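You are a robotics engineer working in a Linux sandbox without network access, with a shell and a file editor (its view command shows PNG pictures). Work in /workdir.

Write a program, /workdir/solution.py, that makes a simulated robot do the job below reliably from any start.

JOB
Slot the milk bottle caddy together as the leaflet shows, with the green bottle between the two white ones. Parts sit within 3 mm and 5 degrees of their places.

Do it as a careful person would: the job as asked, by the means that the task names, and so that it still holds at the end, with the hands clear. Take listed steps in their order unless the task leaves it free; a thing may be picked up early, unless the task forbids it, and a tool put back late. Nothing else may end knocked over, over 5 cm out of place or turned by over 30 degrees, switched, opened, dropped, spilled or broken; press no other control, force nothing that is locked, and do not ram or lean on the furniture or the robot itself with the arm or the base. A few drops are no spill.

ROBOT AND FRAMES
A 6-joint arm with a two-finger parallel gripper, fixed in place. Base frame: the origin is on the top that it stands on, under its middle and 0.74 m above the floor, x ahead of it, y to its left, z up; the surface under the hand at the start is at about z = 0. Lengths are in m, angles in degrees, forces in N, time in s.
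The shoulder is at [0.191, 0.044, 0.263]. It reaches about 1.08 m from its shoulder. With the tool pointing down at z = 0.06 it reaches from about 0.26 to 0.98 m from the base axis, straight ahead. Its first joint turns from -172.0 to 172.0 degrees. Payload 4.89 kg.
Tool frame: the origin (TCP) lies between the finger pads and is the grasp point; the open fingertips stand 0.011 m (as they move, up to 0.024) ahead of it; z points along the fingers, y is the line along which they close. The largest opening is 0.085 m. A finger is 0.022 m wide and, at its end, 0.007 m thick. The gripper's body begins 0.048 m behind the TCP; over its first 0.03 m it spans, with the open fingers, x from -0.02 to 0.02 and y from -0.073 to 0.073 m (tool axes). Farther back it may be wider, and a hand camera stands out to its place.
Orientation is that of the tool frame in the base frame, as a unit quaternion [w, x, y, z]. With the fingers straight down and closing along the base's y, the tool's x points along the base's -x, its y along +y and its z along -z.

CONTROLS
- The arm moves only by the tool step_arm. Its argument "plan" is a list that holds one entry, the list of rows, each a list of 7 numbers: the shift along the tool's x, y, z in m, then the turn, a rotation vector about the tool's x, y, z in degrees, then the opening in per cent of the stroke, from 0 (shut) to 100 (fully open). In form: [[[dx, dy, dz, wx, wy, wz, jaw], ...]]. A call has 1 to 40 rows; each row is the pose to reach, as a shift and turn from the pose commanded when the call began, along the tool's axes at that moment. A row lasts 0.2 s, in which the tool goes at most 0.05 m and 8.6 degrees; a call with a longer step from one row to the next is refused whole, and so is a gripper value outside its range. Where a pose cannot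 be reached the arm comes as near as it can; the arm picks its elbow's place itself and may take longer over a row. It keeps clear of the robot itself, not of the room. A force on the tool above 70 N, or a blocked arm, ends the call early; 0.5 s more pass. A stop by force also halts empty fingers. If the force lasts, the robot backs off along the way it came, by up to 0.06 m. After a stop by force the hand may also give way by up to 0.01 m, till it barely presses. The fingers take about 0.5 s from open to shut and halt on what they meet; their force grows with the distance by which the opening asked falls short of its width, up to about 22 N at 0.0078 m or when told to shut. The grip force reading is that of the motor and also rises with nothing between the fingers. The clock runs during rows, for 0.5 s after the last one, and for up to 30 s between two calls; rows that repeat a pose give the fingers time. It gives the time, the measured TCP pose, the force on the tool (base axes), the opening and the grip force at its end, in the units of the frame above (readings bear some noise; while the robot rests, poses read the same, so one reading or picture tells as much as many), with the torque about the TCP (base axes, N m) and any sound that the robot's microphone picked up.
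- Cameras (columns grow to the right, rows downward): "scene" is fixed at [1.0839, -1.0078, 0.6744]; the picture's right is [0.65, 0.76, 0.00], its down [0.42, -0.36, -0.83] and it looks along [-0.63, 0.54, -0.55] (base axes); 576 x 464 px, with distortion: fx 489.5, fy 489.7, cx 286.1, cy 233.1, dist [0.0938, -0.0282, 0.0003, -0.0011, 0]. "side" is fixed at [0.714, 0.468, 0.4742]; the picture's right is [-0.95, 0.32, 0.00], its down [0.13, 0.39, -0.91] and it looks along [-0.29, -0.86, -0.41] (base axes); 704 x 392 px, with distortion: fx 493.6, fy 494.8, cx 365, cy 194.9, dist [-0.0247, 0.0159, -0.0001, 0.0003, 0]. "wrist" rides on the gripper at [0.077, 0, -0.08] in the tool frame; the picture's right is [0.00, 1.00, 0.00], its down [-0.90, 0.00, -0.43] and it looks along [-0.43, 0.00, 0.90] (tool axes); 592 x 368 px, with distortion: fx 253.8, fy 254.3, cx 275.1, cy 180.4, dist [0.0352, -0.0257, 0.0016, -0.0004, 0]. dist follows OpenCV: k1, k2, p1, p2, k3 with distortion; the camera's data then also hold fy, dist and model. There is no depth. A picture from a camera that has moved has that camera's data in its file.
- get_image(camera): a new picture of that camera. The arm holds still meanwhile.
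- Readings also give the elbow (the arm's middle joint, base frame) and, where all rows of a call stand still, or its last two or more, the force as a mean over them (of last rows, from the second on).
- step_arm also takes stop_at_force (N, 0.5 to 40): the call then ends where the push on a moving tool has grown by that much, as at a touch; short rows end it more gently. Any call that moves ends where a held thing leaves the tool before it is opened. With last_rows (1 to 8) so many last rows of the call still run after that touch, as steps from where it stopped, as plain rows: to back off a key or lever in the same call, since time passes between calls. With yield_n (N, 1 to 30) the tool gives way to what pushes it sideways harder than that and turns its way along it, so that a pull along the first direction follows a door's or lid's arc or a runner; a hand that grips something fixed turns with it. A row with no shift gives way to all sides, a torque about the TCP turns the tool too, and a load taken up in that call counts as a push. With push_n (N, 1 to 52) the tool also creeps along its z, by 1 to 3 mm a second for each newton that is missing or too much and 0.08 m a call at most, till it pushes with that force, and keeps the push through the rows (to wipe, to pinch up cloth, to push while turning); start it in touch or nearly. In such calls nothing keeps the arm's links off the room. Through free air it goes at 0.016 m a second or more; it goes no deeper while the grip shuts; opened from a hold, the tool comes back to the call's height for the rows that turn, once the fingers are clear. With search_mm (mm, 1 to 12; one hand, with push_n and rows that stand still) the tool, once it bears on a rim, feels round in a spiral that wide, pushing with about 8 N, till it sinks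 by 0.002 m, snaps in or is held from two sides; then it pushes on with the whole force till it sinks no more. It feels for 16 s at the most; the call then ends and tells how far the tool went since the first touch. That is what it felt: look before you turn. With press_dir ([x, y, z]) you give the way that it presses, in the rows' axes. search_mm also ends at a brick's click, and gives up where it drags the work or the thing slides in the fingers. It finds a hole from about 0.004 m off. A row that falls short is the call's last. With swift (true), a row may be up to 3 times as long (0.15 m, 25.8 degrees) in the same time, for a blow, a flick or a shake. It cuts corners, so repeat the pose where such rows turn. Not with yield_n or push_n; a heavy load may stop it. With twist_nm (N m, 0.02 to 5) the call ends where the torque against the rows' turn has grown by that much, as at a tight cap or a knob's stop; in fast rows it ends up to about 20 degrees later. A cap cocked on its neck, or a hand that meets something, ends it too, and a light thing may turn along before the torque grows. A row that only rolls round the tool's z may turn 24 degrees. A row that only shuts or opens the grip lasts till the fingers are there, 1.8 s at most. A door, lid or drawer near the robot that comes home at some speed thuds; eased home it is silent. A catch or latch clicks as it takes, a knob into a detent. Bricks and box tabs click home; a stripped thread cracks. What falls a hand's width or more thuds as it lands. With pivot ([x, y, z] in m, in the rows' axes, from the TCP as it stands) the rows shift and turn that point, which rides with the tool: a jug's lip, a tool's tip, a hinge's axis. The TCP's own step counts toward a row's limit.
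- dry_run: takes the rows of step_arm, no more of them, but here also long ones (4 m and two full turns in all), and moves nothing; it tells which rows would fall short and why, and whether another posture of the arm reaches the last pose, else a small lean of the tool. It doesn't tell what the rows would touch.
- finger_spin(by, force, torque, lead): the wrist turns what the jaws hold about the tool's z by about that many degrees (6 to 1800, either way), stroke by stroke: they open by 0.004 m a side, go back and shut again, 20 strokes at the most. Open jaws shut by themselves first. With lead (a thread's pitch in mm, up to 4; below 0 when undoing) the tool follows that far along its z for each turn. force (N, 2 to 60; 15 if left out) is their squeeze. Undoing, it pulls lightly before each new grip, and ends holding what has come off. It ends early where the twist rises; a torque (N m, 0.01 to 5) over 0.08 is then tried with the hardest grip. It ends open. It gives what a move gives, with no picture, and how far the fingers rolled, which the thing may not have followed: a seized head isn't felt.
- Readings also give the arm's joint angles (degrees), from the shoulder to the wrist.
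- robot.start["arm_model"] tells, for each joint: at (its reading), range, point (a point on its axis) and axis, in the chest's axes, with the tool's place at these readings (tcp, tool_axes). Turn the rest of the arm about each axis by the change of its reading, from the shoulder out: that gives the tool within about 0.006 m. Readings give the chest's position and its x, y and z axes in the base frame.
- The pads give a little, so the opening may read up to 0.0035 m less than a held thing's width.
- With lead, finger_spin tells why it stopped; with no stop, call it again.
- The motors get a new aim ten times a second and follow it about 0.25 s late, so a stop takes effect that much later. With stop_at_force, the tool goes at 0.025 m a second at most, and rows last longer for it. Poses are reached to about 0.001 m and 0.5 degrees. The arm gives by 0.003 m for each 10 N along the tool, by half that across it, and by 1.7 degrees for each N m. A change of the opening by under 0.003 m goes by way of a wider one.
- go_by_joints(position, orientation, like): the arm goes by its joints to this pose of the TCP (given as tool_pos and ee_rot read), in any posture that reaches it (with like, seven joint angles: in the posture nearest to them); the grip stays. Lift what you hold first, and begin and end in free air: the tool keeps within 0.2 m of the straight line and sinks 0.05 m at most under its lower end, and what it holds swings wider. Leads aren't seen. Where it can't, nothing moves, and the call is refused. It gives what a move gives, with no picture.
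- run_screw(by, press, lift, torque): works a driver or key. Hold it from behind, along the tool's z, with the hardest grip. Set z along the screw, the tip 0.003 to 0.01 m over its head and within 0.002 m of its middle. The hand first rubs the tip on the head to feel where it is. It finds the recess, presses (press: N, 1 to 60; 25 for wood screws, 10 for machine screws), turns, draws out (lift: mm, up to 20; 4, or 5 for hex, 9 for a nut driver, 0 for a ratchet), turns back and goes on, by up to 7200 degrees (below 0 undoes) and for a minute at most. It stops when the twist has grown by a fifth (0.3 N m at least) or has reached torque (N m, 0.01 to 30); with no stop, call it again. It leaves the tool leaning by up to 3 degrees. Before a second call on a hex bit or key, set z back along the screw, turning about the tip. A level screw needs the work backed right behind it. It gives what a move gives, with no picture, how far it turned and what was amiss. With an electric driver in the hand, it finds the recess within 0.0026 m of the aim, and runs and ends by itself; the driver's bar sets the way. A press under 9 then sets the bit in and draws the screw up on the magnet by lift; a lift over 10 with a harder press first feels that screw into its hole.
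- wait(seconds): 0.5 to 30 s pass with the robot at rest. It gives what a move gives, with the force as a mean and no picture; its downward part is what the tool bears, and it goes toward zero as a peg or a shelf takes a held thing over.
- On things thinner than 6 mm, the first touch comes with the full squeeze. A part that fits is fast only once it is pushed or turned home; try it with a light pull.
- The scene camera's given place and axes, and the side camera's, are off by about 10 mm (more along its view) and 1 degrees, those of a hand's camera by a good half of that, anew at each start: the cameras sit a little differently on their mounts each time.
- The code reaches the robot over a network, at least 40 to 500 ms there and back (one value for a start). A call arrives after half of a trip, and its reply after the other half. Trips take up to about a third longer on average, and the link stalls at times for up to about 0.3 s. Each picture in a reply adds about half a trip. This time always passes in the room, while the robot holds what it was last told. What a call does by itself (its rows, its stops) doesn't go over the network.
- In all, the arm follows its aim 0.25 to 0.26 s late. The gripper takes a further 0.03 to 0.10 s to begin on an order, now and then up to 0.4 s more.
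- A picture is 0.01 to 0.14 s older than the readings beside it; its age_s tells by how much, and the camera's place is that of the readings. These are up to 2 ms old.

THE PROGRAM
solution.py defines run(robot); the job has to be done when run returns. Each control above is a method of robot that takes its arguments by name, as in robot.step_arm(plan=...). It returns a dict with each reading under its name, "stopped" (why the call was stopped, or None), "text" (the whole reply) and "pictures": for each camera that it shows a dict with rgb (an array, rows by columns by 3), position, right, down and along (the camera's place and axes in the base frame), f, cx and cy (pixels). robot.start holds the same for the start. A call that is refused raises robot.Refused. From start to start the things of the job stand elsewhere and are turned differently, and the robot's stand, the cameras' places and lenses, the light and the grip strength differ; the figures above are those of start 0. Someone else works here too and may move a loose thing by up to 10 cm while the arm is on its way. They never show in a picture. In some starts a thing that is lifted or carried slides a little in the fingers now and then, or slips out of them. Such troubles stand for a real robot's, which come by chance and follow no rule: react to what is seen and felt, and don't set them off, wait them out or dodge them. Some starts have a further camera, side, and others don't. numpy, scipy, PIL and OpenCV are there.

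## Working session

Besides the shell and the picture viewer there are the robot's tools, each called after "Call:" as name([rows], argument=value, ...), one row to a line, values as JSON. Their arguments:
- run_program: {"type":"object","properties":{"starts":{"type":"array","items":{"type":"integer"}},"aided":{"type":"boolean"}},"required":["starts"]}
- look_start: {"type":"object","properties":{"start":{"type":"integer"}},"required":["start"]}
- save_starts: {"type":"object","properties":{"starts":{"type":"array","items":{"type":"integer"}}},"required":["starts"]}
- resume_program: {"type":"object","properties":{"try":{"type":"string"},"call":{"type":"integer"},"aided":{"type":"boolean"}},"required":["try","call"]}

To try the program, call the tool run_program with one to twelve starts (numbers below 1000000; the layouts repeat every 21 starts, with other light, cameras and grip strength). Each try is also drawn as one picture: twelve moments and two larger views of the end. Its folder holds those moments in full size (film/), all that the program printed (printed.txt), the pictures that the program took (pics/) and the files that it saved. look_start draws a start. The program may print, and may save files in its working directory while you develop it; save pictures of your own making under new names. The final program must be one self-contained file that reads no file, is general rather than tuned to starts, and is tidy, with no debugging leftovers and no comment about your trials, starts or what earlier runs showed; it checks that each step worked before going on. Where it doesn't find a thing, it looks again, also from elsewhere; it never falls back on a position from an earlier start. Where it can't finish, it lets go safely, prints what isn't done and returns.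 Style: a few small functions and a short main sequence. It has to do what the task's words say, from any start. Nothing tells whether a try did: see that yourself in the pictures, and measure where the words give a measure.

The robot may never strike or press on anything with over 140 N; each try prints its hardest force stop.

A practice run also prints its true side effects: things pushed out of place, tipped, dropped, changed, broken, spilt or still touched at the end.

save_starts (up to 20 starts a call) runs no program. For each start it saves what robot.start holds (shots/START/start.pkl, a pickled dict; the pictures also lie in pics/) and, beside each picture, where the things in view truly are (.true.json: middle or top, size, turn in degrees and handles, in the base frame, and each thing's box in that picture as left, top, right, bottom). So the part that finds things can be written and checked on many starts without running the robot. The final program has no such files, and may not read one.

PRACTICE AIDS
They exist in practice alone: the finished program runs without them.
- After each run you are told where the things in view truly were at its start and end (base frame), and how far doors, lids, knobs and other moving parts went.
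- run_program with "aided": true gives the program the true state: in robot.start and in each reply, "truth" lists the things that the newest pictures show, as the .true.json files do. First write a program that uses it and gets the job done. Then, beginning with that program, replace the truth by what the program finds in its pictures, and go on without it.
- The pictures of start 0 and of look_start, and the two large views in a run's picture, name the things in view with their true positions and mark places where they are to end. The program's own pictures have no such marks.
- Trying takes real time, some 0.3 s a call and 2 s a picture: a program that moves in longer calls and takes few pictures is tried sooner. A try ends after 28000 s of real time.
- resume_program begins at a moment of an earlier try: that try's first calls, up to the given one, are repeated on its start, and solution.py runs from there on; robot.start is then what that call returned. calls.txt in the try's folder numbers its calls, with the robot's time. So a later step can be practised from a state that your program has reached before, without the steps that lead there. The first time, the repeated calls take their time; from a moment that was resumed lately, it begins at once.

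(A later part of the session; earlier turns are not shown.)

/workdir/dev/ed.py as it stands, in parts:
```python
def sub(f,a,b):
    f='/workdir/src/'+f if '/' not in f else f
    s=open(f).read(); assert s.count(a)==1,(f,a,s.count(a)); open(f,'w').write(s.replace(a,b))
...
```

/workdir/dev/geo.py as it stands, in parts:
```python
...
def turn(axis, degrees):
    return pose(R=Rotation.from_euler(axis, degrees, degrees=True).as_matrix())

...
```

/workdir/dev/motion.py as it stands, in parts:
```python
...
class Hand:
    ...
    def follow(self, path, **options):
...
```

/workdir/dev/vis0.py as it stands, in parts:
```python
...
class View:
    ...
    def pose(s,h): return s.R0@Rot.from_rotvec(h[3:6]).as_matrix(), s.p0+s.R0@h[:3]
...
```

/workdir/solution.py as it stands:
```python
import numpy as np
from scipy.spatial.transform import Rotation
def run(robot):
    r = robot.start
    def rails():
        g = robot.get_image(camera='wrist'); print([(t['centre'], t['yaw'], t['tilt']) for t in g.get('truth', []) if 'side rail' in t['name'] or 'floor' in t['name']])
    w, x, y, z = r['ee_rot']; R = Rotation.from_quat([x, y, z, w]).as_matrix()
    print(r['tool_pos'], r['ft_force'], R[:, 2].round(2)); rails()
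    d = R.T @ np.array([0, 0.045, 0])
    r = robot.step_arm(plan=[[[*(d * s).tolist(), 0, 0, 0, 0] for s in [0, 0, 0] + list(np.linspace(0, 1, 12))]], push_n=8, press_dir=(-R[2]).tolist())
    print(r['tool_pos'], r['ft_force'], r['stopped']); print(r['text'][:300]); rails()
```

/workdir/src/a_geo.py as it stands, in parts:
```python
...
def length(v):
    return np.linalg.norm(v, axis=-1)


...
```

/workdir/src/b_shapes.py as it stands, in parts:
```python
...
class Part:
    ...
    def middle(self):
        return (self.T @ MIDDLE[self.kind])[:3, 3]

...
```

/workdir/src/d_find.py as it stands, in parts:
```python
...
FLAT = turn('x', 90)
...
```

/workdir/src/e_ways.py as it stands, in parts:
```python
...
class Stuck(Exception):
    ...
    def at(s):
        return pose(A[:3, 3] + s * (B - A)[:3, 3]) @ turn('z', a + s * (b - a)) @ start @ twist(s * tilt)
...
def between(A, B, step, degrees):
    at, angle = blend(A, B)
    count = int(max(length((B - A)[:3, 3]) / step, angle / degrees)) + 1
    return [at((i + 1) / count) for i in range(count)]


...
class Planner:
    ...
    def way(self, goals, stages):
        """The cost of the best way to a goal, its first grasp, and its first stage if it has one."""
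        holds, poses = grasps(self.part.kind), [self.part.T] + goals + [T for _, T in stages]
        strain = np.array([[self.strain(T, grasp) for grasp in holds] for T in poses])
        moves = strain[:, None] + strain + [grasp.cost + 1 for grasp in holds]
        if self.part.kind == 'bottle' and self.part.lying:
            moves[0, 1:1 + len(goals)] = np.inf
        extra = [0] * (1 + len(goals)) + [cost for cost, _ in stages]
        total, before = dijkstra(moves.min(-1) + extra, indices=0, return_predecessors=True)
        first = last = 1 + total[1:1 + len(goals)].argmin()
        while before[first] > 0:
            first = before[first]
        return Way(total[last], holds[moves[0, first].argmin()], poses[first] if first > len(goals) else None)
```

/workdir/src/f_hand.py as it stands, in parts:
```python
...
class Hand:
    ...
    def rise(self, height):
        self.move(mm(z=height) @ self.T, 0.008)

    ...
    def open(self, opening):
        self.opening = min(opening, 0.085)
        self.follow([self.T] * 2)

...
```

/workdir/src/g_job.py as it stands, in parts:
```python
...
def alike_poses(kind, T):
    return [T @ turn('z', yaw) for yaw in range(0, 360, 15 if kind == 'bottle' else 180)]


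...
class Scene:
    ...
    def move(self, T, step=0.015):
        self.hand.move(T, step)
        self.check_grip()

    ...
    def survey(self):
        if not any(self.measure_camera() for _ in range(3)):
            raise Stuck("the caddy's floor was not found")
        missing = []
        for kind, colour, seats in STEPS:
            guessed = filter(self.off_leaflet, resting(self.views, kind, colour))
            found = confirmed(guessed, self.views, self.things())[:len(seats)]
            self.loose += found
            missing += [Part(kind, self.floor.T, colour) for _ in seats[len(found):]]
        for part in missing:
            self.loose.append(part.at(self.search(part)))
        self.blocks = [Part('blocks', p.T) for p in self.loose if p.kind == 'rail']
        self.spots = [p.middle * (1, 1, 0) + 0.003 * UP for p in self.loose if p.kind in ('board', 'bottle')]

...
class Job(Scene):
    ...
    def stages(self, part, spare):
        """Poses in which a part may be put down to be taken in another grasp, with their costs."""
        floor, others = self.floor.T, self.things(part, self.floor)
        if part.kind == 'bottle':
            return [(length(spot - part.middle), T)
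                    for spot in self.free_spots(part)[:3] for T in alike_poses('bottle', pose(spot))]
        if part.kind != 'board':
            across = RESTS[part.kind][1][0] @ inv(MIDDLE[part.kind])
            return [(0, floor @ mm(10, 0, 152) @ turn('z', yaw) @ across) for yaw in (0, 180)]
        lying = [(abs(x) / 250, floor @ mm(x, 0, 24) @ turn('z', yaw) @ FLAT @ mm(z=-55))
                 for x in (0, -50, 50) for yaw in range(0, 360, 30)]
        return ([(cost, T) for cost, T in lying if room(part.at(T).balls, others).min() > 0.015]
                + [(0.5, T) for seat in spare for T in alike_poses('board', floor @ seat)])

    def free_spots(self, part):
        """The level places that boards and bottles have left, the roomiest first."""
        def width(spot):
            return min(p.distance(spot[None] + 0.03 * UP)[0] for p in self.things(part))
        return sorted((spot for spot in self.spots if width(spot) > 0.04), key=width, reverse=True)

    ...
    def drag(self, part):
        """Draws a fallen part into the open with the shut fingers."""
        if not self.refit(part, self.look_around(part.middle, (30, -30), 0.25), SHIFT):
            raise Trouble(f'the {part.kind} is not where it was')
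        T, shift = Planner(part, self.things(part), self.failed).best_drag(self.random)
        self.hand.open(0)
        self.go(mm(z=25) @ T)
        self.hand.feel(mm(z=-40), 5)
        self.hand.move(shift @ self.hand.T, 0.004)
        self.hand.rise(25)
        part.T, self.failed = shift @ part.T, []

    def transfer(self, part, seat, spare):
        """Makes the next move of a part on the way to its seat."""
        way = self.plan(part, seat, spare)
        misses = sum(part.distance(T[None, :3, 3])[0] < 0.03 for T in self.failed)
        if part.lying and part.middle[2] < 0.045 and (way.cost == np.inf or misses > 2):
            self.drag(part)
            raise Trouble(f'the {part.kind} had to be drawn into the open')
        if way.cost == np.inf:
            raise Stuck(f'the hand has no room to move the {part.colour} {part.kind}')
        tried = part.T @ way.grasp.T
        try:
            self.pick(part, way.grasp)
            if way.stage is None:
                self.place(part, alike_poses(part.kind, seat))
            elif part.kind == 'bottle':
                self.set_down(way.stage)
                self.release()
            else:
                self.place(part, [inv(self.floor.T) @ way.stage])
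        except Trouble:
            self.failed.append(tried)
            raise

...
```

```bash
cd /workdir && cat src/a_geo.py src/b_shapes.py src/c_vision.py src/d_find.py
```

```text
"""Slots the milk bottle caddy together: floor, end boards, side rails, bottles, handle.

Every part is found by fitting its edges to pictures of the wrist camera, whose
place on the hand is first measured on the caddy's floor. Poses are 4 x 4 matrices.
"""
from collections import namedtuple
from contextlib import suppress
from copy import copy
from functools import lru_cache
from itertools import combinations, product, takewhile

import cv2
import numpy as np
from numpy.linalg import inv
from scipy.sparse.csgraph import dijkstra
from scipy.spatial.transform import Rotation


# ---------------------------------------------------------------- poses

UP = np.array([0, 0, 1.0])


def pose(p=(0, 0, 0), R=np.eye(3)):
    T = np.eye(4)
    T[:3, :3], T[:3, 3] = R, p
    return T


def mm(x=0.0, y=0.0, z=0.0):
    return pose(np.array([x, y, z]) / 1000)


def turn(axis, degrees):
    return pose(R=cv2.Rodrigues(np.radians(degrees) * np.eye(3)['xyz'.index(axis)])[0])


def twist(v):
    """The pose for a shift (m) and a rotation vector (rad)."""
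    return pose(v[:3], cv2.Rodrigues(np.array(v[3:6], float))[0])


def rotvec(T):
    return Rotation.from_matrix(T[:3, :3]).as_rotvec()


def apply(T, X):
    return X @ T[:3, :3].T + T[:3, 3]


def length(v):
    return np.linalg.norm(v, axis=-1)


def unit(v):
    return v / np.maximum(length(v), 1e-12)[..., None]


def ramp(x, low, high):
    return np.clip((x - low) / (high - low), 0, 1)


# ---------------------------------------------------------------- the parts' shapes (mm)

def mirrored(half):
    return half + [(-x, y) for x, y in half[::-1]]


def bar_outline(height, notch):
    return mirrored([(92.6, 0), (92.6, notch), (105.4, notch), (105.4, 0), (120, 0),
                     (120, height - 3), (117, height)])


def rim_edges(outline, level, side, hole=False):
    """Samples along the edge of a flat face: point, tangent, both faces' normals, sharpness."""
    rows, corners = [], np.c_[outline, np.full(len(outline), level)]
    for a, b in zip(corners, np.roll(corners, -1, 0)):
        along, count = unit(b - a), max(1, round(length(b - a) / 4))
        wall = np.cross(along, (0, 0, -1 if hole else 1))
        rows += [[*(a + (b - a) * (i + 0.5) / count), *along, 0, 0, side, *wall, 1] for i in range(count)]
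    return rows


def plate_edges(outline, low, high):
    rows = rim_edges(outline, low, -1) + rim_edges(outline, high, 1)
    corners = np.c_[outline, np.zeros(len(outline))]
    for a, b, c in zip(np.roll(corners, 1, 0), corners, np.roll(corners, -1, 0)):
        if np.cross(b - a, c - b)[2] > 0:
            walls = unit(np.cross([b - a, c - b], (0, 0, 1)))
            rows += [[*b[:2], z, 0, 0, 1, *walls.ravel(), 1] for z in np.linspace(low + 2, high - 2, 3)]
    return rows


def upright_edges(outline, thickness):
    rows = np.array(plate_edges(outline, -thickness / 2, thickness / 2))
    return np.c_[apply(turn('x', 90), rows[:, :12].reshape(-1, 3)).reshape(-1, 12), rows[:, 12]]


def hole_edges(outline):
    """A bevelled rim shows its top where the eye looks over it, and its foot where the eye sees the wall."""
    top = np.array(rim_edges(outline, 18, 1, hole=True))
    foot, wall = top.copy(), top[:, 9:12]
    foot[:, :3], foot[:, 6:9], top[:, 12] = top[:, :3] + 0.7 * wall - (0, 0, 1.6), wall, 0.5
    return [*top, *foot]


def floor_edges():
    rows = plate_edges(mirrored([(120, -47), (120, 47)]), 0, 18)
    circle = 27.2 * np.exp(2j * np.pi * np.arange(30) / 30)
    for x in (-60, 0, 60):
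        rows += hole_edges(np.c_[circle.real + x, circle.imag])
    for x in (-99, 99):
        rows += hole_edges(np.add(mirrored([(7, -26), (7, 26)]), (x, 0)))
    return rows


def bottle_edges():
    profile = np.array([(0, 0), (22, 0), (25.2, 3), (25.2, 56), (24, 64), (17.5, 79), (17.5, 100), (14, 100), (14, 90)])
    steps = np.diff(profile, axis=0)
    normals = unit(np.c_[steps[:, 1], np.zeros(len(steps)), -steps[:, 0]])
    rows = [[r, 0, z, 0, 1, 0, *normals[i], *normals[i + 1], z == 100]
            for i, (r, z) in enumerate(profile[1:-1]) if z != 79]
    for (r, z), step, n in list(zip(profile, steps, normals))[2:5]:
        facets = [apply(turn('z', a), n) for a in (-5, 5)]
        count = round(length(step) / 4)
        rows += [[r + s * step[0], 0, z + s * step[1], *unit(np.insert(step, 1, 0)), *facets[0], *facets[1], 0]
                 for s in (np.arange(count) + 0.5) / count]
    rows = np.array(rows)
    return np.vstack([np.c_[apply(turn('z', a), rows[:, :12].reshape(-1, 3)).reshape(-1, 12), rows[:, 12]]
                      for a in range(0, 360, 10)])


def box(x, y, z, rounding=0):
    """A box from its ranges: middle, half sizes and the radius of its upright corners, in m."""
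    ranges = np.array([x, y, z])
    return np.r_[ranges.mean(1), np.ptp(ranges, axis=1) / 2, rounding] / 1000


BOARD_OUTLINE = mirrored([(25, 0), (25, 12), (47, 12), (47, 64), (38, 64), (38, 44), (29, 44), (29, 66),
                          (18, 100), (18, 143), (15, 146), (6.4, 146), (6.4, 130)])
EDGES = {'floor': np.array(floor_edges()), 'board': upright_edges(BOARD_OUTLINE, 12),
         'rail': upright_edges(bar_outline(40, 20), 8.3), 'handle': upright_edges(bar_outline(22, 10), 12.2),
         'bottle': bottle_edges()}
BOXES = {
    'floor': [box((-120, 120), (-47, 47), (0, 18))],
    'board': [box(x, (-6, 6), z) for x, z in [
        ((-25, 25), (0, 12)), ((-47, 47), (12, 44)), ((-47, -38), (44, 64)), ((38, 47), (44, 64)),
        ((-29, 29), (44, 70)), ((-24, 24), (70, 90)), ((-18, 18), (90, 146))]],
    'rail': [box((-120, 120), (-4, 4), (0, 40))],
    'handle': [box((-120, 120), (-6, 6), (0, 22))],
    'bottle': [box((-25, 25), (-25, 25), (0, 72), 25), box((-18, 18), (-18, 18), (72, 100), 18)],
    'blocks': [box((x - 8, x + 8), (-13, 13), (0, 14)) for x in (-60, 60)],
    'leaflet': [box((-215, 215), (-2, 2), (0, 330))],
    'stand': [box((-200, 175), (-225, 225), (0, 120)), box((-165, -35), (-235, -105), (0, 1500), 65)],
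}
MIDDLE = {'floor': mm(z=9), 'board': mm(z=60), 'rail': mm(z=20), 'handle': mm(z=11), 'bottle': mm(z=50)}


@lru_cache(None)
def part_balls(kind):
    """Balls (x, y, z, radius) that fill a part."""
    balls = []
    for b in BOXES[kind]:
        r = b[3:6].min()
        axes = [np.linspace(c - h + r, c + h - r, int(2 * (h - r) / max(r, 0.012)) + 1 + (h > r))
                for c, h in zip(b[:3], b[3:6])]
        balls += [(*p, r) for p in product(*axes)]
    return np.array(balls)


def moved(T, balls):
    return np.c_[apply(T, balls[:, :3]), balls[:, 3]]


def room(balls, parts):
    """The gap between each ball and the nearest part or the table."""
    return np.min([balls[:, 2]] + [p.distance(balls[:, :3]) for p in parts], axis=0) - balls[:, 3]


class Part:
    def __init__(self, kind, T, colour=None):
        self.kind, self.T, self.colour, self.boxes = kind, T, colour, np.array(BOXES[kind])

    def at(self, T):
        return Part(self.kind, T, self.colour)

    @property
    def middle(self):
        return (self.T @ MIDDLE[self.kind])[:3, 3]

    @property
    def lying(self):
        return self.T[2, 2] < 0.7

    @property
    def balls(self):
        return moved(self.T, part_balls(self.kind))

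    def distance(self, X):
        """Signed distance of points from the part."""
        b = self.boxes
        q = np.abs(apply(inv(self.T), X)[:, None] - b[:, :3]) - b[:, 3:6]
        flat = q[..., :2] + b[:, 6:]
        d = np.stack([length(np.maximum(flat, 0)) + np.minimum(flat.max(-1), 0) - b[:, 6], q[..., 2]], -1)
        return (length(np.maximum(d, 0)) + np.minimum(d.max(-1), 0)).min(1)

    def overlaps(self, others):
        """Whether more of the part is inside the others than their joints account for."""
        balls = self.balls
        depth = np.min([balls[:, 3]] + [p.distance(balls[:, :3]) for p in others], axis=0)
        return (1 - ramp(depth / balls[:, 3], -1, 1)).mean() > 0.17

    def hides(self, X, eye, grow):
        """Whether the part, grown by this much, stands between the eye and the points."""
        b, back = self.boxes, inv(self.T)
        half = b[:, 3:6] + grow - 0.25 * b[:, 6:] * (1, 1, 0)
        start, ray = apply(back, eye), apply(back, X)[:, None] - apply(back, eye) + 1e-9
        a, c = (b[:, :3] - half - start) / ray, (b[:, :3] + half - start) / ray
        enter, leave = np.minimum(a, c).max(-1), np.maximum(a, c).min(-1)
        return ((enter < leave) & (enter < 1) & (leave > 0)).any(1)


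def tip(gap):
    """How far the fingertips stand ahead of the tool point at this opening."""
    return np.sqrt(0.057 ** 2 - (gap / 2 - 0.005) ** 2) - 0.0322


@lru_cache(None)
def hand_balls(gap):
    """The gripper and its camera as balls (x, y, z, radius) in the tool's frame."""
    g, t = gap * 500, tip(gap) * 1000
    side = [(x, g + 3.5, t - 3.5 - z, 3.5) for x in (-7.5, 0, 7.5) for z in (0, 7)]
    side += [(x, g + 6.5, t - z, 6.5) for x in (-5, 5) for z in (13, 22, 31)]
    side += [(x, g + 7, t - 44, 8) for x in (-7, 7)]
    side += [(0, y, z, 9) for y, z in np.linspace((g + 22, t - 47), (60, -78), 6)]
    side += [(x, y, z, 8) for x in (-12, 12) for y, z in np.linspace((g + 6, t - 52), (16, -56), 3)]
    side += [(0, 22, -68, 21), (0, 45, -84, 14), (-43, 8, -88, 12), (-43, 8, -105, 12), (77, 4, -96, 20)]
    body = [(0, 0, z, 40) for z in range(-115, -260, -24)] + [(50, 0, -112, 10)]
    return np.array(side + [(x, -y, z, r) for x, y, z, r in side] + body) / 1000


# ---------------------------------------------------------------- seeing

MOUNT = mm(76.6, 0, -80) @ turn('y', -25.46) @ turn('z', 90)
Trace = namedtuple('Trace', 'view points pixels normals offsets weights')


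class View:
    """A picture of the wrist camera. Its given place is corrected by `fix`."""

    def __init__(self, picture, gap, fix, white=None):
        axes = np.array([picture['right'], picture['down'], picture['along']]).T
        self.given = pose(picture['position'], Rotation.from_matrix(axes).as_matrix())
        self.focal = np.array([picture['f'], picture['fy']])
        self.centre, self.dist = np.array([picture['cx'], picture['cy']]), np.array(picture['dist'])
        self.raw, self.gap, self.held = picture['rgb'], max(gap, 0), []
        self.adjust(fix, np.full(3, 160) if white is None else white)

    def adjust(self, fix, white):
        self.T, self.rgb = self.given @ fix, (self.raw / white).astype(np.float32)
        self.clear = np.ones(self.raw.shape[:2], np.float32)
        balls = hand_balls(round(self.gap, 3))
        X = apply(self.given @ inv(MOUNT), balls[:, :3])
        for u, depth, r in zip(self.project(X), apply(inv(self.T), X)[:, 2], balls[:, 3]):
            if depth > 0.04:
                cv2.circle(self.clear, u.astype(int).tolist(), int(self.focal[0] * (r + 0.002) / depth), 0, -1)

    def project(self, X, camera=None):
        q = apply(inv(self.T if camera is None else camera), X)
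        x, y = np.moveaxis(q[..., :2] / np.maximum(q[..., 2:], 1e-4), -1, 0)
        k1, k2, p1, p2, k3 = self.dist
        r = np.minimum(x * x + y * y, 2.5)
        g = 1 + r * (k1 + r * (k2 + r * k3)) + 2 * np.clip(p1 * y + p2 * x, -0.01, 0.01)
        return np.stack([x * g + p2 * r, y * g + p1 * r], -1) * self.focal + self.centre

    def colours(self, u):
        return cv2.remap(self.rgb, u.astype(np.float32), None, cv2.INTER_CUBIC, borderMode=cv2.BORDER_REPLICATE)

    def shows(self, u):
        inside = ((u > 2) & (u < np.array(self.clear.shape[::-1]) - 3)).all(-1)
        column, row = np.moveaxis(np.where(inside[..., None], u, 0).astype(int), -1, 0)
        return inside & (self.clear[row, column] > 0)


def table_colour(views):
    pixels = np.vstack([v.raw[:200:4, ::4].reshape(-1, 3) for v in views]).astype(float)
    light = pixels.sum(1)
    return np.median(pixels[(light > np.percentile(light, 55)) & (light < np.percentile(light, 90))], axis=0)


def likeness(rgb, colour):
    """From 0 to 1: how well pixels, scaled so that the table is white, suit a part's colour."""
    r, g, b = np.moveaxis(np.maximum(rgb, 0), -1, 0)
    warm, green = (r - b) / (r + b + 0.04), (2 * g - r - b) / (2 * g + r + b + 0.08)
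    if colour == 'green':
        return ramp(green, 0.04, 0.1)
    if colour == 'white':
        return ramp(warm, 0.2, 0.13) * ramp(green, 0.07, 0.04) * ramp(g, 0.15, 0.3) * (0.5 + ramp(warm, 0, 0.03) / 2)
    return ramp(warm, 0.08, 0.2)


def visible_edges(part, eye):
    """Points and tangents (part's frame) of the edges that face the eye; on its outline, also the way out."""
    X, along, first, second, sharp = np.split(EDGES[part.kind], [3, 6, 9, 12], axis=1)
    rays = unit(apply(inv(part.T), eye) - X / 1000)
    facing = np.sort([(first * rays).sum(1), (second * rays).sum(1)], axis=0)
    grazing = 0.1 * sharp[:, 0]
    outline = (facing[0] < grazing) & (facing[1] > grazing)
    keep = outline | (facing[0] > grazing) & (sharp[:, 0] == 1)
    out = unit(first + second)
    return ((X - 0.3 * sharp * out) / 1000)[keep], along[keep], (out * outline[:, None])[keep]


def trace(view, part, others, reach):
    """Looks across each visible edge of a part, up to `reach` pixels, for steps in colour."""
    eye = view.T[:3, 3]
    X, along, out = visible_edges(part, eye)
    W = apply(part.T, X)
    keep = view.shows(view.project(W)) & ~part.hides(W, eye, -0.002)
    for other in others + view.held:
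        keep &= ~other.hides(W, eye, 0.0005)
    if keep.sum() < 3:
        return None
    W, along, out = W[keep], along[keep] @ part.T[:3, :3].T, out[keep] @ part.T[:3, :3].T
    u = view.project(W)
    t = unit(view.project(W + 1e-4 * along) - u)
    n = t[:, ::-1] * (1, -1)
    n *= np.where(((view.project(W + 1e-4 * out) - u) * n).sum(1) < 0, -1, 1)[:, None]
    s = np.arange(-reach - 2, reach + 2.1, 0.5)
    strip = np.mean([view.colours((u + k * t)[:, None] + s[:, None] * n[:, None]) for k in (-1, 0, 1)], axis=0)
    slope = length(strip[:, 2:] - strip[:, :-2])
    before, here, after = slope[:, 2:-4], slope[:, 3:-3], slope[:, 4:-2]
    offsets = s[4:-4] + 0.25 * (before - after) / np.minimum(before - 2 * here + after, -1e-6)
    alike = likeness(strip, part.colour)
    beyond = np.where(out.any(1)[:, None], 1 - 0.5 * alike[:, 8:], alike[:, 8:])
    weights = ((here > before) & (here >= after)) * here ** 2 / (here ** 2 + 0.07 ** 2) * alike[:, :-8] * beyond
    best = np.argsort(-weights, axis=1)[:, :4]
    return Trace(view, W, u, n, np.take_along_axis(offsets, best, 1), np.take_along_axis(weights, best, 1))


def agreement(traces, width=0.8):
    """The share of the expected edges that are seen in their place."""
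    seen = [(t.weights * np.exp(-0.5 * (t.offsets / width) ** 2)).max(1) for t in traces if t]
    return np.concatenate(seen).sum() / (sum(map(len, seen)) + 15) if seen else 0.0


def best_step(traces, predict, now, widths, starts):
    """Moves the unknowns (in standard deviations of their prior) to where the edges agree best."""
    J = np.vstack([np.array([((predict(t, 0.01 * e) - t.pixels) * t.normals).sum(1) / 0.01
                             for e in np.eye(len(now))]).T for t in traces])
    every = len(J) // 400 + 1 if starts > 1 else 1
    offsets, weights = (np.vstack(a)[::every] for a in ([t.offsets for t in traces], [t.weights for t in traces]))
    J, trust = J[::every], every / 1.5 ** 2
    steps = np.random.default_rng(0).normal(size=(starts, len(now))) * (np.arange(starts) > 0)[:, None]
    for width in widths:
        w = weights * np.exp(-0.5 * ((offsets - (steps @ J.T)[..., None]) / width) ** 2)
        support = w.max(-1).sum(-1) * every / 3 - ((steps + now) ** 2).sum(1) / 2
        w = w ** 2 / (w.sum(-1, keepdims=True) + 0.05) * trust
        A = (J.T * w.sum(-1)[:, None]) @ J + np.eye(len(now))
        steps = np.linalg.solve(A, ((w * offsets).sum(-1) @ J - now)[..., None])[..., 0]
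    return now + steps[support.argmax()]


def fit(parts, views, others, spread, frame=None, reach=10):
    """The rigid motion that best lays parts on their edges in the views, and their agreement there.

    `spread` tells how far they may have shifted (mm) along and turned (degrees) about the axes of `frame`.
    """
    frame = pose(parts[0].middle) if frame is None else frame
    scale, now = np.r_[np.divide(spread[:3], 1000), np.radians(spread[3:])], np.zeros(6)

    def motion(d):
        return frame @ twist(d * scale) @ inv(frame)

    def traces(pixels):
        group = [p.at(motion(now) @ p.T) for p in parts]
        found = [trace(v, p, others + [q for q in group if q is not p], pixels) for v in views for p in group]
        return [t for t in found if t]

    def predict(t, d):
        return t.view.project(apply(motion(now + d) @ inv(motion(now)), t.points))

    rounds = (reach, (3, 2, 2, 1.5, 1.5, 1, 1, 1), 60), (3, (1.2, 1, 0.8, 0.8), 1), (2, (0.7, 0.7, 0.7), 1)
    for pixels, widths, starts in rounds:
        found = traces(pixels)
        if found:
            now = best_step(found, predict, now, widths, starts)
    return motion(now), agreement(traces(2))


def calibrate(floor, views, others, fix, white):
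    """Fits the camera's place on the hand together with the floor's pose. Returns the new `fix`."""
    scale = np.r_[0.006, 0.006, 0.008, np.radians([0.7] * 3), 0.015, 0.015, 0.0003, np.radians([0.02, 0.02, 3])]
    start, now = floor.T, np.zeros(12)

    def unknowns(d):
        return fix @ twist((d * scale)[:6]), start @ twist((d * scale)[6:])

    def predict(t, d):
        camera, T = unknowns(now + d)
        return t.view.project(apply(T @ inv(floor.T), t.points), t.view.given @ camera)

    for pixels, starts in ((24, 60), (10, 20), (4, 1), (2, 1), (2, 1)):
        found = [t for t in (trace(v, floor, others, pixels) for v in views) if t]
        now = best_step(found, predict, now, np.geomspace(pixels / 3, max(0.7, pixels / 12), 10), starts)
        camera, floor.T = unknowns(now)
        for view in views:
            view.adjust(camera, white)
    return camera


# ---------------------------------------------------------------- finding things

CELL = 0.002
SEEN = 0.3
TABLE = (0.1, 0.62, -1.06, 0.16)
FLAT = turn('x', 90)
# How a part can rest: its pose on the support, and the height (mm) of the outline seen from above.
RESTS = {'floor': [(mm(), 18)], 'board': [(mm(z=6) @ FLAT, 12)],
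         'rail': [(mm(), 40), (mm(z=4) @ FLAT, 8)],
         'handle': [(mm(), 22), (mm(z=6) @ FLAT, 12)],
         'bottle': [(mm(), 100), (mm(z=25) @ FLAT, 25)]}


def level_grid(area, level, cell):
    x, y = np.meshgrid(np.arange(*area[:2], cell), np.arange(*area[2:], cell), indexing='ij')
    return np.dstack([x, y, np.full_like(x, level)])


def edge_maps(views, colour, grid):
    """For 24 directions: how clearly a thing of this colour ends that way at each cell of a level grid."""
    maps, total = np.zeros((24, *grid.shape[:2]), np.float32), 0
    for view in views:
        u = view.project(grid)
        weight = (view.shows(u) * (unit(view.T[:3, 3] - grid)[..., 2] ** 3)).astype(np.float32)
        rgb = cv2.GaussianBlur(view.colours(u), (0, 0), 0.6)
        gx, gy = np.gradient(rgb, axis=(0, 1))
        xx, yy, xy = ((a * b).sum(-1) for a, b in ((gx, gx), (gy, gy), (gx, gy)))
        alike, gain = likeness(rgb, colour), weight / (xx + yy + 0.05 ** 2)
        for k, a in enumerate(np.radians(np.arange(0, 360, 15, dtype=np.float32))):
            inside = np.roll(alike, (round(1.2 * np.cos(a)), round(1.2 * np.sin(a))), (0, 1))
            maps[k] += np.maximum((xx - yy) * np.cos(2 * a) + 2 * xy * np.sin(2 * a), 0) * gain * inside
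        total = total + weight
    return [cv2.GaussianBlur(m / (total + 0.3), (0, 0), 0.8) for m in maps]


def guesses(views, part, level, area, count):
    """The best places and turns for the outline, at height `level`, of a part that rests over the origin."""
    grid, pad = level_grid(area, level, CELL), 70
    maps = [np.pad(m, pad) for m in edge_maps(views, part.colour, grid)]
    X, _, out = visible_edges(part, np.array([0, 0, 10.0]))
    X, out = apply(part.T, X), out @ part.T[:3, :3].T
    keep = np.flatnonzero((abs(X[:, 2] - level) < 0.003) & (length(out[:, :2]) > 0.3))
    keep = keep[::len(keep) // 90 + 1]
    spots, ways = (X[keep, :2] @ (1, 1j)) / CELL, np.angle(out[keep, :2] @ (1, 1j), deg=True)
    upright = part.T[2, 2] > 0.9
    best, yaws = np.zeros(grid.shape[:2]), np.zeros(grid.shape[:2])
    for yaw in range(0, 360 if not upright else 1 if part.kind == 'bottle' else 180, 2):
        score = np.zeros(grid.shape[:2], np.float32)
        for spot, way in zip(spots * np.exp(1j * np.radians(yaw)) + pad * (1 + 1j), ways + yaw):
            i, j = round(spot.real), round(spot.imag)
            score += maps[round(way / 15) % 24][i:i + score.shape[0], j:j + score.shape[1]]
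        yaws, best = np.where(score > best, yaw, yaws), np.maximum(score, best)
    peaks = np.argwhere((best > 0) & (best == cv2.dilate(best, np.ones((13, 13)))))
    peaks = sorted(map(tuple, peaks), key=lambda at: -best[at])[:count]
    return [part.at(pose(grid[at] * (1, 1, 0)) @ turn('z', yaws[at]) @ part.T) for at in peaks]


def exposure(part, views, others):
    """How many of a part's edge points the views should show."""
    return sum(len(t.points) for t in (trace(view, part, others, 1) for view in views) if t)


def best_views(views, part, others):
    def worth(view):
        return exposure(part, [view], others) * unit(view.T[:3, 3] - part.middle)[2] ** 2
    return sorted(views, key=worth, reverse=True)[:3]


def resting(views, kind, colour, area=TABLE, rests=1, supports=(2,)):
    """Guesses at where parts of a kind rest, on supports of these heights (mm)."""
    parts = []
    for (T, level), support in product(RESTS[kind][:rests], supports):
        T = pose(-(T @ MIDDLE[kind])[:3, 3] * (1, 1, 0)) @ mm(z=support) @ T
        parts += guesses(views, Part(kind, T, colour), (support + level) / 1000, area, 6)
    return parts


def confirmed(parts, views, others, spread=(4, 4, 3, 1, 1, 2)):
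    """Those guesses that the pictures bear out and that lie apart from all else, fitted, the clearest first."""
    rated, found = [], []
    for part in parts:
        near = best_views(views, part, others)
        motion, score = fit([part], near, others, spread)
        if score > SEEN:
            rated.append((score * exposure(part, near, others) ** 0.5, part.at(motion @ part.T)))
    for _, part in sorted(rated, key=lambda r: -r[0]):
        if not part.overlaps([p for p in others + found if p.kind in EDGES]):
            found.append(part)
    return found


def printed_points(views):
    """Points in space where features match between two views."""
    sift, seen, points = cv2.SIFT_create(), [], [np.zeros((0, 3))]
    for view in views:
        spots, marks = sift.detectAndCompute(view.raw, view.clear.astype(np.uint8))
        if len(spots) > 2:
            flat = (np.array([s.pt for s in spots]) - view.centre) / view.focal
            flat = cv2.undistortPoints(flat[:, None], np.eye(3), view.dist)[:, 0]
            seen.append((view.T[:3, 3], unit(np.c_[flat, np.ones(len(flat))]) @ view.T[:3, :3].T, marks))
    for (p, rays_p, marks_p), (q, rays_q, marks_q) in combinations(seen, 2):
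        pairs = [a for a, b in cv2.BFMatcher().knnMatch(marks_p, marks_q, 2) if a.distance < 0.75 * b.distance]
        a, b = rays_p[[m.queryIdx for m in pairs]], rays_q[[m.trainIdx for m in pairs]]
        n = np.cross(a, b)
        reach = (np.cross(q - p, b) * n).sum(1) / np.maximum(length(n), 0.1) ** 2
        points.append((p + reach[:, None] * a)[(abs(unit(n) @ (q - p)) < 0.005) & (length(n) > 0.1) & (reach > 0.1)])
    return np.vstack(points)


def find_leaflet(views):
    """The leaning sheet as an obstacle, wide enough for wherever its unseen sides may end."""
    X = printed_points(views)
    X = X[(X[:, 2] > 0.03) & (X[:, 2] < 0.3)]
    rng, best = np.random.default_rng(0), X[:0]
    for _ in range(2000 if len(X) > 20 else 0):
        a, b, c = rng.choice(X, 3, replace=False)
        n = unit(np.cross(b - a, c - a))
        near = X[abs((X - a) @ n) < 0.005]
        if 0.4 < abs(n[2]) < 0.8 and len(near) > len(best):
            best = near
    if len(best) < 20:
        return None
    middle = best.mean(0)
    normal = np.linalg.svd(best - middle, full_matrices=False)[2][2]
    normal *= -np.sign(normal[2])
    across = unit(np.cross(normal, (0, 0, 1)))
    slope = np.cross(across, normal)
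    leaflet = Part('leaflet', pose(middle - slope * middle[2] / slope[2], np.array([across, normal, slope]).T))
    low, high = np.percentile((best - middle) @ across, (1, 99))
    leaflet.T = leaflet.T @ pose(((low + high) / 2, 0, 0))
    leaflet.boxes[0, 3] = max(0.215, 0.4 - (high - low) / 2)
    return leaflet
```

```bash
cd /workdir && cat dev/ed.py dev/drop.py dev/why.py build.sh && ls runs | tail -30
```

```text
def sub(f,a,b):
    f='/workdir/src/'+f if '/' not in f else f
    s=open(f).read(); assert s.count(a)==1,(f,a,s.count(a)); open(f,'w').write(s.replace(a,b))
def cut(f,a,b,new):
    f='/workdir/src/'+f if '/' not in f else f
    s=open(f).read(); assert s.count(a)==1,(f,a,s.count(a)); i=s.index(a); j=s.index(b,i) if b else len(s); open(f,'w').write(s[:i]+new+s[j:])


# practice fixture: lets go of parts in mid-air so that picking them up again can be tried
DROPS = DROPLIST
_rng = np.random.default_rng(int(time.time()))
_hover = Job.hover_over
def _h(self, goals, height):
    k = self.held.kind
    if k in DROPS and abs(goals[0][2, 2]) > 0.5 and not getattr(self.held, 'dropped', 0):
        DROPS.remove(k); self.held.dropped = 1
        for _ in range(200):
            a, b = self.held.middle, self.floor.middle
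            shift = (b - a) * (1, 1, 0) * _rng.uniform(0.1, 0.8) + (*_rng.normal(size=2) * 0.03, _rng.uniform(0.0, 0.04))
            T = pose(self.hand.T[:3, 3] + shift) @ turn('z', _rng.uniform(-30, 30)) @ turn('x', _rng.uniform(-25, 25)) @ pose(R=self.hand.T[:3, :3])
            p = self.carried(T)
            if slack([T], self.hand.gap, self.things(self.held), self.carried())[0] > 0.5 and 0.28 < p.middle[0] < 0.46 and room(p.at(pose(-UP * (room(p.balls, []).min() - 0.01)) @ p.T).balls, [q for q in self.things(self.held) if q.kind != 'blocks']).min() > 0.004: break
        self.go(T); self.hand.open(self.hand.gap + 0.02); self.hand.open(0)
        say('DROPPED', k); self.check_grip()
    return _hover(self, goals, height)
Job.hover_over = _h
_asm = Job.assemble
def _a(self, kind, colour, seats):
    try:
        return _asm(self, kind, colour, seats)
    except Stuck as e:
        print('STUCK', e); say('STUCK', e); self.let_go()
        self.loose.remove(min((p for p in self.loose if (p.kind, p.colour) == (kind, colour)), key=lambda p: -getattr(p, 'dropped', 0)))
        return seats[1:]
Job.assemble = _a
exec(open('/workdir/dev/lab.py').read())
def why(run,i,kind,colour):
    A=Run(run); ps=A.parts(min(k for k in A.st if k>i))
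    f=max((f for f in A.fits if f[0]==i and f[1][0][:2]==(kind,colour)),key=lambda f:f[-1]); m=(f[7]@f[1][0][2]@MIDDLE[kind])[:3,3]
    part=min((p for p in ps if p.kind==kind),key=lambda p:length(p.middle-m))
    first=A.parts(min(k for k in A.st if len(A.st[k][1])>8))
    J=Job.__new__(Job); J.caddy=[ps[0]]; J.loose=ps[1:]; J.blocks=J.leaflets=[]; J.failed=[]
    J.spots=[p.middle*(1,1,0)+0.003*UP for p in first if p.kind in('board','bottle')]
    P=Planner(part,J.things(part),[]); G=grasps(kind); st=J.stages(part,[])
    a=np.array([P.strain(part.T,g) for g in G]); b=np.array([min([P.strain(T,g) for _,T in st]+[np.inf]) for g in G])
    print(run,i,part.middle,'axis',part.T[:3,2],'spots',J.free_spots(part))
    for k in np.argsort(a)[:8]:
        T=part.T@G[k].T; print('  g',k,'w',G[k].width,'pick',round(a[k],2),'stage',round(b[k],2),'toolz',T[:3,2],'margin',round(arm(T)[2],2))
    return J,part,P,G,A
if __name__=='__main__' and len(sys.argv)>2: why(sys.argv[1],int(sys.argv[2]),*sys.argv[3:5])
#!/bin/sh
cd /workdir
cat src/[a-y]_*.py > solution.py
[ "$1" = dev ] && cat dev/tail.py >> solution.py
[ -n "$2" ] && sed "s/DROPLIST/'$2'.split()/" dev/drop.py >> solution.py
python3 -m py_compile solution.py && wc -l solution.py
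018_start37
019_start0
019_start27
019_start30
020_start22
020_start24
020_start26
021_start10
021_start15
021_start26
021_start9
022_start22
022_start24
022_start26
022_start28
023_start100
023_start101
023_start102
023_start103
023_start105
023_start95
023_start96
023_start98
024_start42
024_start43
024_start47
024_start50
024_start55
024_start59
025_start42
```

```bash
cd /workdir && cp -r src /tmp/src_v20 && cat > /tmp/e.py <<'EOF'
exec(open('dev/ed.py').read())
# 1 drag keeps its push
sub('g_job.py', """        self.hand.move(shift @ self.hand.T, 0.004)
        self.hand.rise(25)
""", """        start = self.hand.T
        self.hand.follow([start] * 3 + between(start, shift @ start, 0.004, 1), push_n=8,
                         press_dir=(-start[2, :3]).tolist())
        self.hand.rise(25)
""")
# 2 drag for low upright parts
sub('g_job.py', "if part.lying and part.middle[2] < 0.045 and (way.cost == np.inf or misses > 2):",
    "if part.middle[2] < 0.045 and (way.cost == np.inf or part.lying and misses > 2):")
# 3 lying stages
sub('g_job.py', """            return [(length(spot - part.middle), T)
                    for spot in self.free_spots(part)[:3] for T in alike_poses('bottle', pose(spot))]
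""", """            rests = [(0, T) for T in alike_poses('bottle', mm())]
            rests += [(1, mm(z=25) @ turn('z', yaw) @ FLAT @ mm(z=-50)) for yaw in range(0, 360, 30) if part.lying]
            return [(cost + length(spot - part.middle), pose(spot) @ T)
                    for spot in self.free_spots(part) for cost, T in rests]
""")
sub('g_job.py', "The level places that boards and bottles have left", "The level places that the end boards have left")
sub('g_job.py', "if p.kind in ('board', 'bottle')]", "if p.kind == 'board']")
sub('e_ways.py', """        if self.part.kind == 'bottle' and self.part.lying:
            moves[0, 1:1 + len(goals)] = np.inf
""", """        if self.part.kind == 'bottle':
            moves[[self.part.at(T).lying for T in poses], 1:1 + len(goals)] = np.inf
""")
# 4
sub('d_find.py', "SEEN = 0.3\n", "SEEN = 0.27\n")
EOF
python3 /tmp/e.py && cat dev/lab.py && sed -n 1,60p dev/tail.py
```

```text
import sys,pickle,glob,time,os
for f in sorted(glob.glob('/workdir/src/[a-y]_*.py')): exec(compile(open(f).read(),f,'exec'))
np.set_printoptions(precision=2,suppress=True,linewidth=200)
def from_truth(t):
    n=t['name']; c=np.array(t['centre']); Y=turn('z',t['yaw'])
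    if n=='caddy floor': return Part('floor',pose(c)@Y@mm(z=-9),'walnut')
    if n=='caddy end board':
        if t['tilt']>45: return Part('board',pose(c)@Y@turn('z',180)@turn('x',90)@mm(z=-73),'walnut')
        return Part('board',pose(c)@Y@mm(z=-73),'walnut')
    if n=='caddy side rail': return Part('rail',pose(c)@Y@mm(z=-20),'white')
    if n=='caddy handle': return Part('handle',pose(c)@Y@mm(z=-11),'oak')
    if 'bottle' in n: return Part('bottle',pose(c)@mm(z=-50),n.split()[0])
    if n=='caddy leaflet': return Part('leaflet',pose([c[0],c[1],0.001+(t['tilt']>0)*0.01])@Y@mm(y=-96)@turn('x',-36))
def load(run):
    L=pickle.load(open(f'/workdir/runs/{run}/log.pkl','rb')); V=[]; gap=0.085; seen={}
    for i,(n,kw,r) in enumerate(L):
        if not isinstance(r,dict): continue
        gap=r.get('finger_gap',gap)
        if n=='get_image':
            p=dict(r['pictures']['wrist']); p['rgb']=cv2.imdecode(p['rgb'],1)
            v=View(p,gap,np.eye(4)); v.call=i; v.truth=r.get('truth',[]); V.append(v)
        if len(V)<=8:
            for t in r.get('truth',[]): seen.setdefault((t['name'],tuple(np.round(t['centre'],2))),t)
    return V,[p for p in map(from_truth,seen.values()) if p]
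def draw(v,parts,others=(),k=2,mask=True):
    im=cv2.resize(np.clip(v.rgb*170,0,255).astype(np.uint8)[...,::-1],None,fx=k,fy=k,interpolation=cv2.INTER_CUBIC)
    if mask:
        c,_=cv2.findContours(cv2.resize((1-v.clear).astype(np.uint8),None,fx=k,fy=k),cv2.RETR_LIST,cv2.CHAIN_APPROX_SIMPLE); cv2.drawContours(im,c,-1,(255,0,0),1)
    for p in parts:
        if p.kind not in EDGES:
            for b in BOXES[p.kind]:
                X=np.array([b[:3]+b[3:6]*np.array(s) for s in [(-1,0,-1),(1,0,-1),(1,0,1),(-1,0,1),(-1,0,-1)]]); X=np.vstack([np.linspace(a,c,60) for a,c in zip(X,X[1:])])
                for u in v.project(apply(p.T,X)):
                    if np.abs(u).max()<2000: cv2.circle(im,tuple(((u+.5)*k-.5).round().astype(int).tolist()),1,(255,0,255),-1)
            continue
        t=trace(v,p,[q for q in list(parts)+list(others) if q is not p],2)
        if t:
            s=(t.weights*np.exp(-.5*(t.offsets/.8)**2)).max(1)
            for u,a in zip(t.pixels,s): cv2.circle(im,tuple((((u+.5)*k-.5)*16).round().astype(int).tolist()),14,(0,255,0) if a>.3 else (0,0,255),-1,cv2.LINE_AA,4)
    cv2.putText(im,str(getattr(v,'call','')),(5,20),0,.7,(0,255,255),2)
    return im
def sheet(ims,cols,f='/tmp/m1.png'):
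    ims=list(ims)
    while len(ims)%cols: ims.append(ims[0]*0)
    cv2.imwrite(f,np.vstack([np.hstack(ims[i:i+cols]) for i in range(0,len(ims),cols)]))
STARTS=[0,1,3,4,5,6,8,9,12,14,15,19]
class Run:
    def __init__(s,run):
        s.L=pickle.load(open(f'/workdir/runs/{run}/log.pkl','rb')); st,s.fits=pickle.load(open(f'/workdir/runs/{run}/fits.pkl','rb')); s.st={x[0]:x for x in st}
        s.fix,s.white=st[-1][3],st[-1][4]
    def gap(s,i):
        while 'finger_gap' not in s.L[i][2]: i-=1
        return s.L[i][2]['finger_gap']
    def view(s,i):
        p=dict(s.L[i][2]['pictures']['wrist']); p['rgb']=cv2.imdecode(p['rgb'],1)
        v=View(p,s.gap(i),s.fix,s.white); v.call=i; v.truth=s.L[i][2].get('truth',[])
        h=s.st[i][2]; v.held=[Part(h[0],h[2],h[1])] if h else []
        return v
    def parts(s,i): return [Part(k,T,c) for k,c,T in s.st[i][1]]
    def fitted(s,i):
        """parts after the fits made at call i"""
        out=[]
        for f in s.fits:
            if f[0]==i: out+=[Part(k,f[7]@T,c) for k,c,T in f[1]]
        return out


# ======================= development only
import pickle, time, traceback
np.set_printoptions(precision=1, suppress=True, linewidth=200)
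_run, _T = run, open('trace.txt', 'w')
class Recorder:
    def __init__(s, robot):
        s.r, s.start, s.Refused, s.log, s.truth, s.t = robot, robot.start, robot.Refused, [('start', {}, robot.start)], [], 0
    def __getattr__(s, name):
        def call(**kw):
            r = getattr(s.r, name)(**kw)
            e = dict(r)
            if name == 'get_image':
                s.truth = r.get('truth', [])
                e['pictures'] = {c: dict(p, rgb=cv2.imencode('.png', p['rgb'])[1]) for c, p in r['pictures'].items()}
            s.t = r.get('t', s.t)
            s.log.append((name, kw, e))
            if r.get('stopped') and 'as much as was asked' not in r['stopped']: say('   stop', r['stopped'][:90], r.get('ft_force'))
            snd = [l for l in r.get('text', '').split('\n') if 'sound' in l or 'heard' in l]
            if snd: say('   SOUND', snd)
            return r
        return call
def say(*a):
    print(f'[{len(REC.log) - 1} {REC.t:.0f}]', *a, file=_T, flush=True)
NAMES = {'floor': 'caddy floor', 'board': 'caddy end board', 'rail': 'caddy side rail', 'handle': 'caddy handle'}
def err(p):
    c = (p.T @ (mm(z=73) if p.kind == 'board' else MIDDLE[p.kind]))[:3, 3]
    ts = [t for t in REC.truth if t['name'] == NAMES.get(p.kind, f'{p.colour} milk bottle')]
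    if not ts: return f'{p.kind}@{c * 1000}'
    t = min(ts, key=lambda t: length(c - t['centre']))
    yaw = (np.degrees(np.arctan2(p.T[1, 0], p.T[0, 0])) - t['yaw'] + 90) % 180 - 90
    return f"{p.kind} err {(c - t['centre']) * 1000} yaw {0 if p.kind == 'bottle' else yaw:.1f} tilt {np.degrees(np.arccos(min(1, p.T[2, 2]))):.1f}/{t['tilt']}"
_fit = fit
SCORES = []
def fit(parts, views, others, spread, frame=None, reach=10):
    m, s = _fit(parts, views, others, spread, frame, reach)
    c = parts[0].middle
    SCORES.append(f'{s:.2f} d{(apply(m, c) - c) * 1000} r{np.degrees(length(rotvec(m))):.1f}')
    FITS.append((len(REC.log) - 1, [(p.kind, p.colour, p.T.copy()) for p in parts], [v.call for v in views],
                 [(p.kind, p.colour, p.T.copy()) for p in others], spread, frame, reach, m, s))
    return m, s
FITS, STATES = [], []
_look = Hand.look
def _l(self):
    v = _look(self); v.call = len(REC.log) - 1
    return v
Hand.look = _l
_slook = Scene.look
def _sl(self):
    v = _slook(self)
    STATES.append((v.call, [(p.kind, p.colour, p.T.copy()) for p in self.things()], self.held and (self.held.kind, self.held.colour, self.held.T.copy()), self.hand.fix.copy(), self.hand.white))
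    return v
Scene.look = _sl
def wrap(cls, name, before=None, after=None):
    f = getattr(cls, name)
    def g(self, *a, **k):
        if before: say(name, before(self, *a, **k))
        try:
            r = f(self, *a, **k)
```

```bash
cd /workdir && for r in runs/024_*; do echo == $r; grep -v '^#' $r/printed.txt | grep -E "STUCK|Trying|DROPPED|Not fin|together" | head -30; done
```

```text
== runs/024_start42
Trying again: the board slipped out of the fingers.
Trying again: the rail slipped out of the fingers.
Trying again: the fingers did not get round the rail.
Trying again: the rail had to be drawn into the open.
Trying again: the rail had to be drawn into the open.
Trying again: the rail had to be drawn into the open.
Trying again: the rail had to be drawn into the open.
Trying again: the rail had to be drawn into the open.
Trying again: the bottle slipped out of the fingers.
Trying again: the handle slipped out of the fingers.
STUCK the hand has no room to move the oak handle
The caddy is together.
== runs/024_start43
Trying again: the fingers did not get round the board.
Trying again: the board slipped out of the fingers.
Trying again: the rail slipped out of the fingers.
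Trying again: the bottle slipped out of the fingers.
Trying again: the bottle is not where it was.
Trying again: the bottle had to be drawn into the open.
Trying again: the bottle is not where it was.
STUCK a white bottle was not found
Trying again: the handle slipped out of the fingers.
The caddy is together.
== runs/024_start47
Trying again: the board is not where it was.
Trying again: the board slipped out of the fingers.
Trying again: the rail slipped out of the fingers.
Trying again: the bottle slipped out of the fingers.
Trying again: the handle slipped out of the fingers.
The caddy is together.
== runs/024_start50
Trying again: the board slipped out of the fingers.
Trying again: the rail slipped out of the fingers.
Trying again: the bottle slipped out of the fingers.
Trying again: the handle slipped out of the fingers.
The caddy is together.
== runs/024_start55
Trying again: the board slipped out of the fingers.
Trying again: the rail slipped out of the fingers.
Trying again: the bottle slipped out of the fingers.
Trying again: the handle slipped out of the fingers.
The caddy is together.
== runs/024_start59
Trying again: the board slipped out of the fingers.
Trying again: stopped in row 4: the held thing left the tool; the commanded pose is now the measured one.
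Trying again: the rail slipped out of the fingers.
STUCK the hand cannot get at the white rail
Trying again: the bottle slipped out of the fingers.
Trying again: the bottle had to be drawn into the open.
Trying again: the bottle had to be drawn into the open.
Trying again: the bottle had to be drawn into the open.
Trying again: the bottle had to be drawn into the open.
Trying again: the bottle had to be drawn into the open.
Trying again: the bottle had to be drawn into the open.
Trying again: the bottle had to be drawn into the open.
STUCK the white bottle did not go into its seat
Trying again: the handle slipped out of the fingers.
Trying again: the fingers did not get round the handle.
Trying again: the fingers did not get round the handle.
The caddy is together.
```

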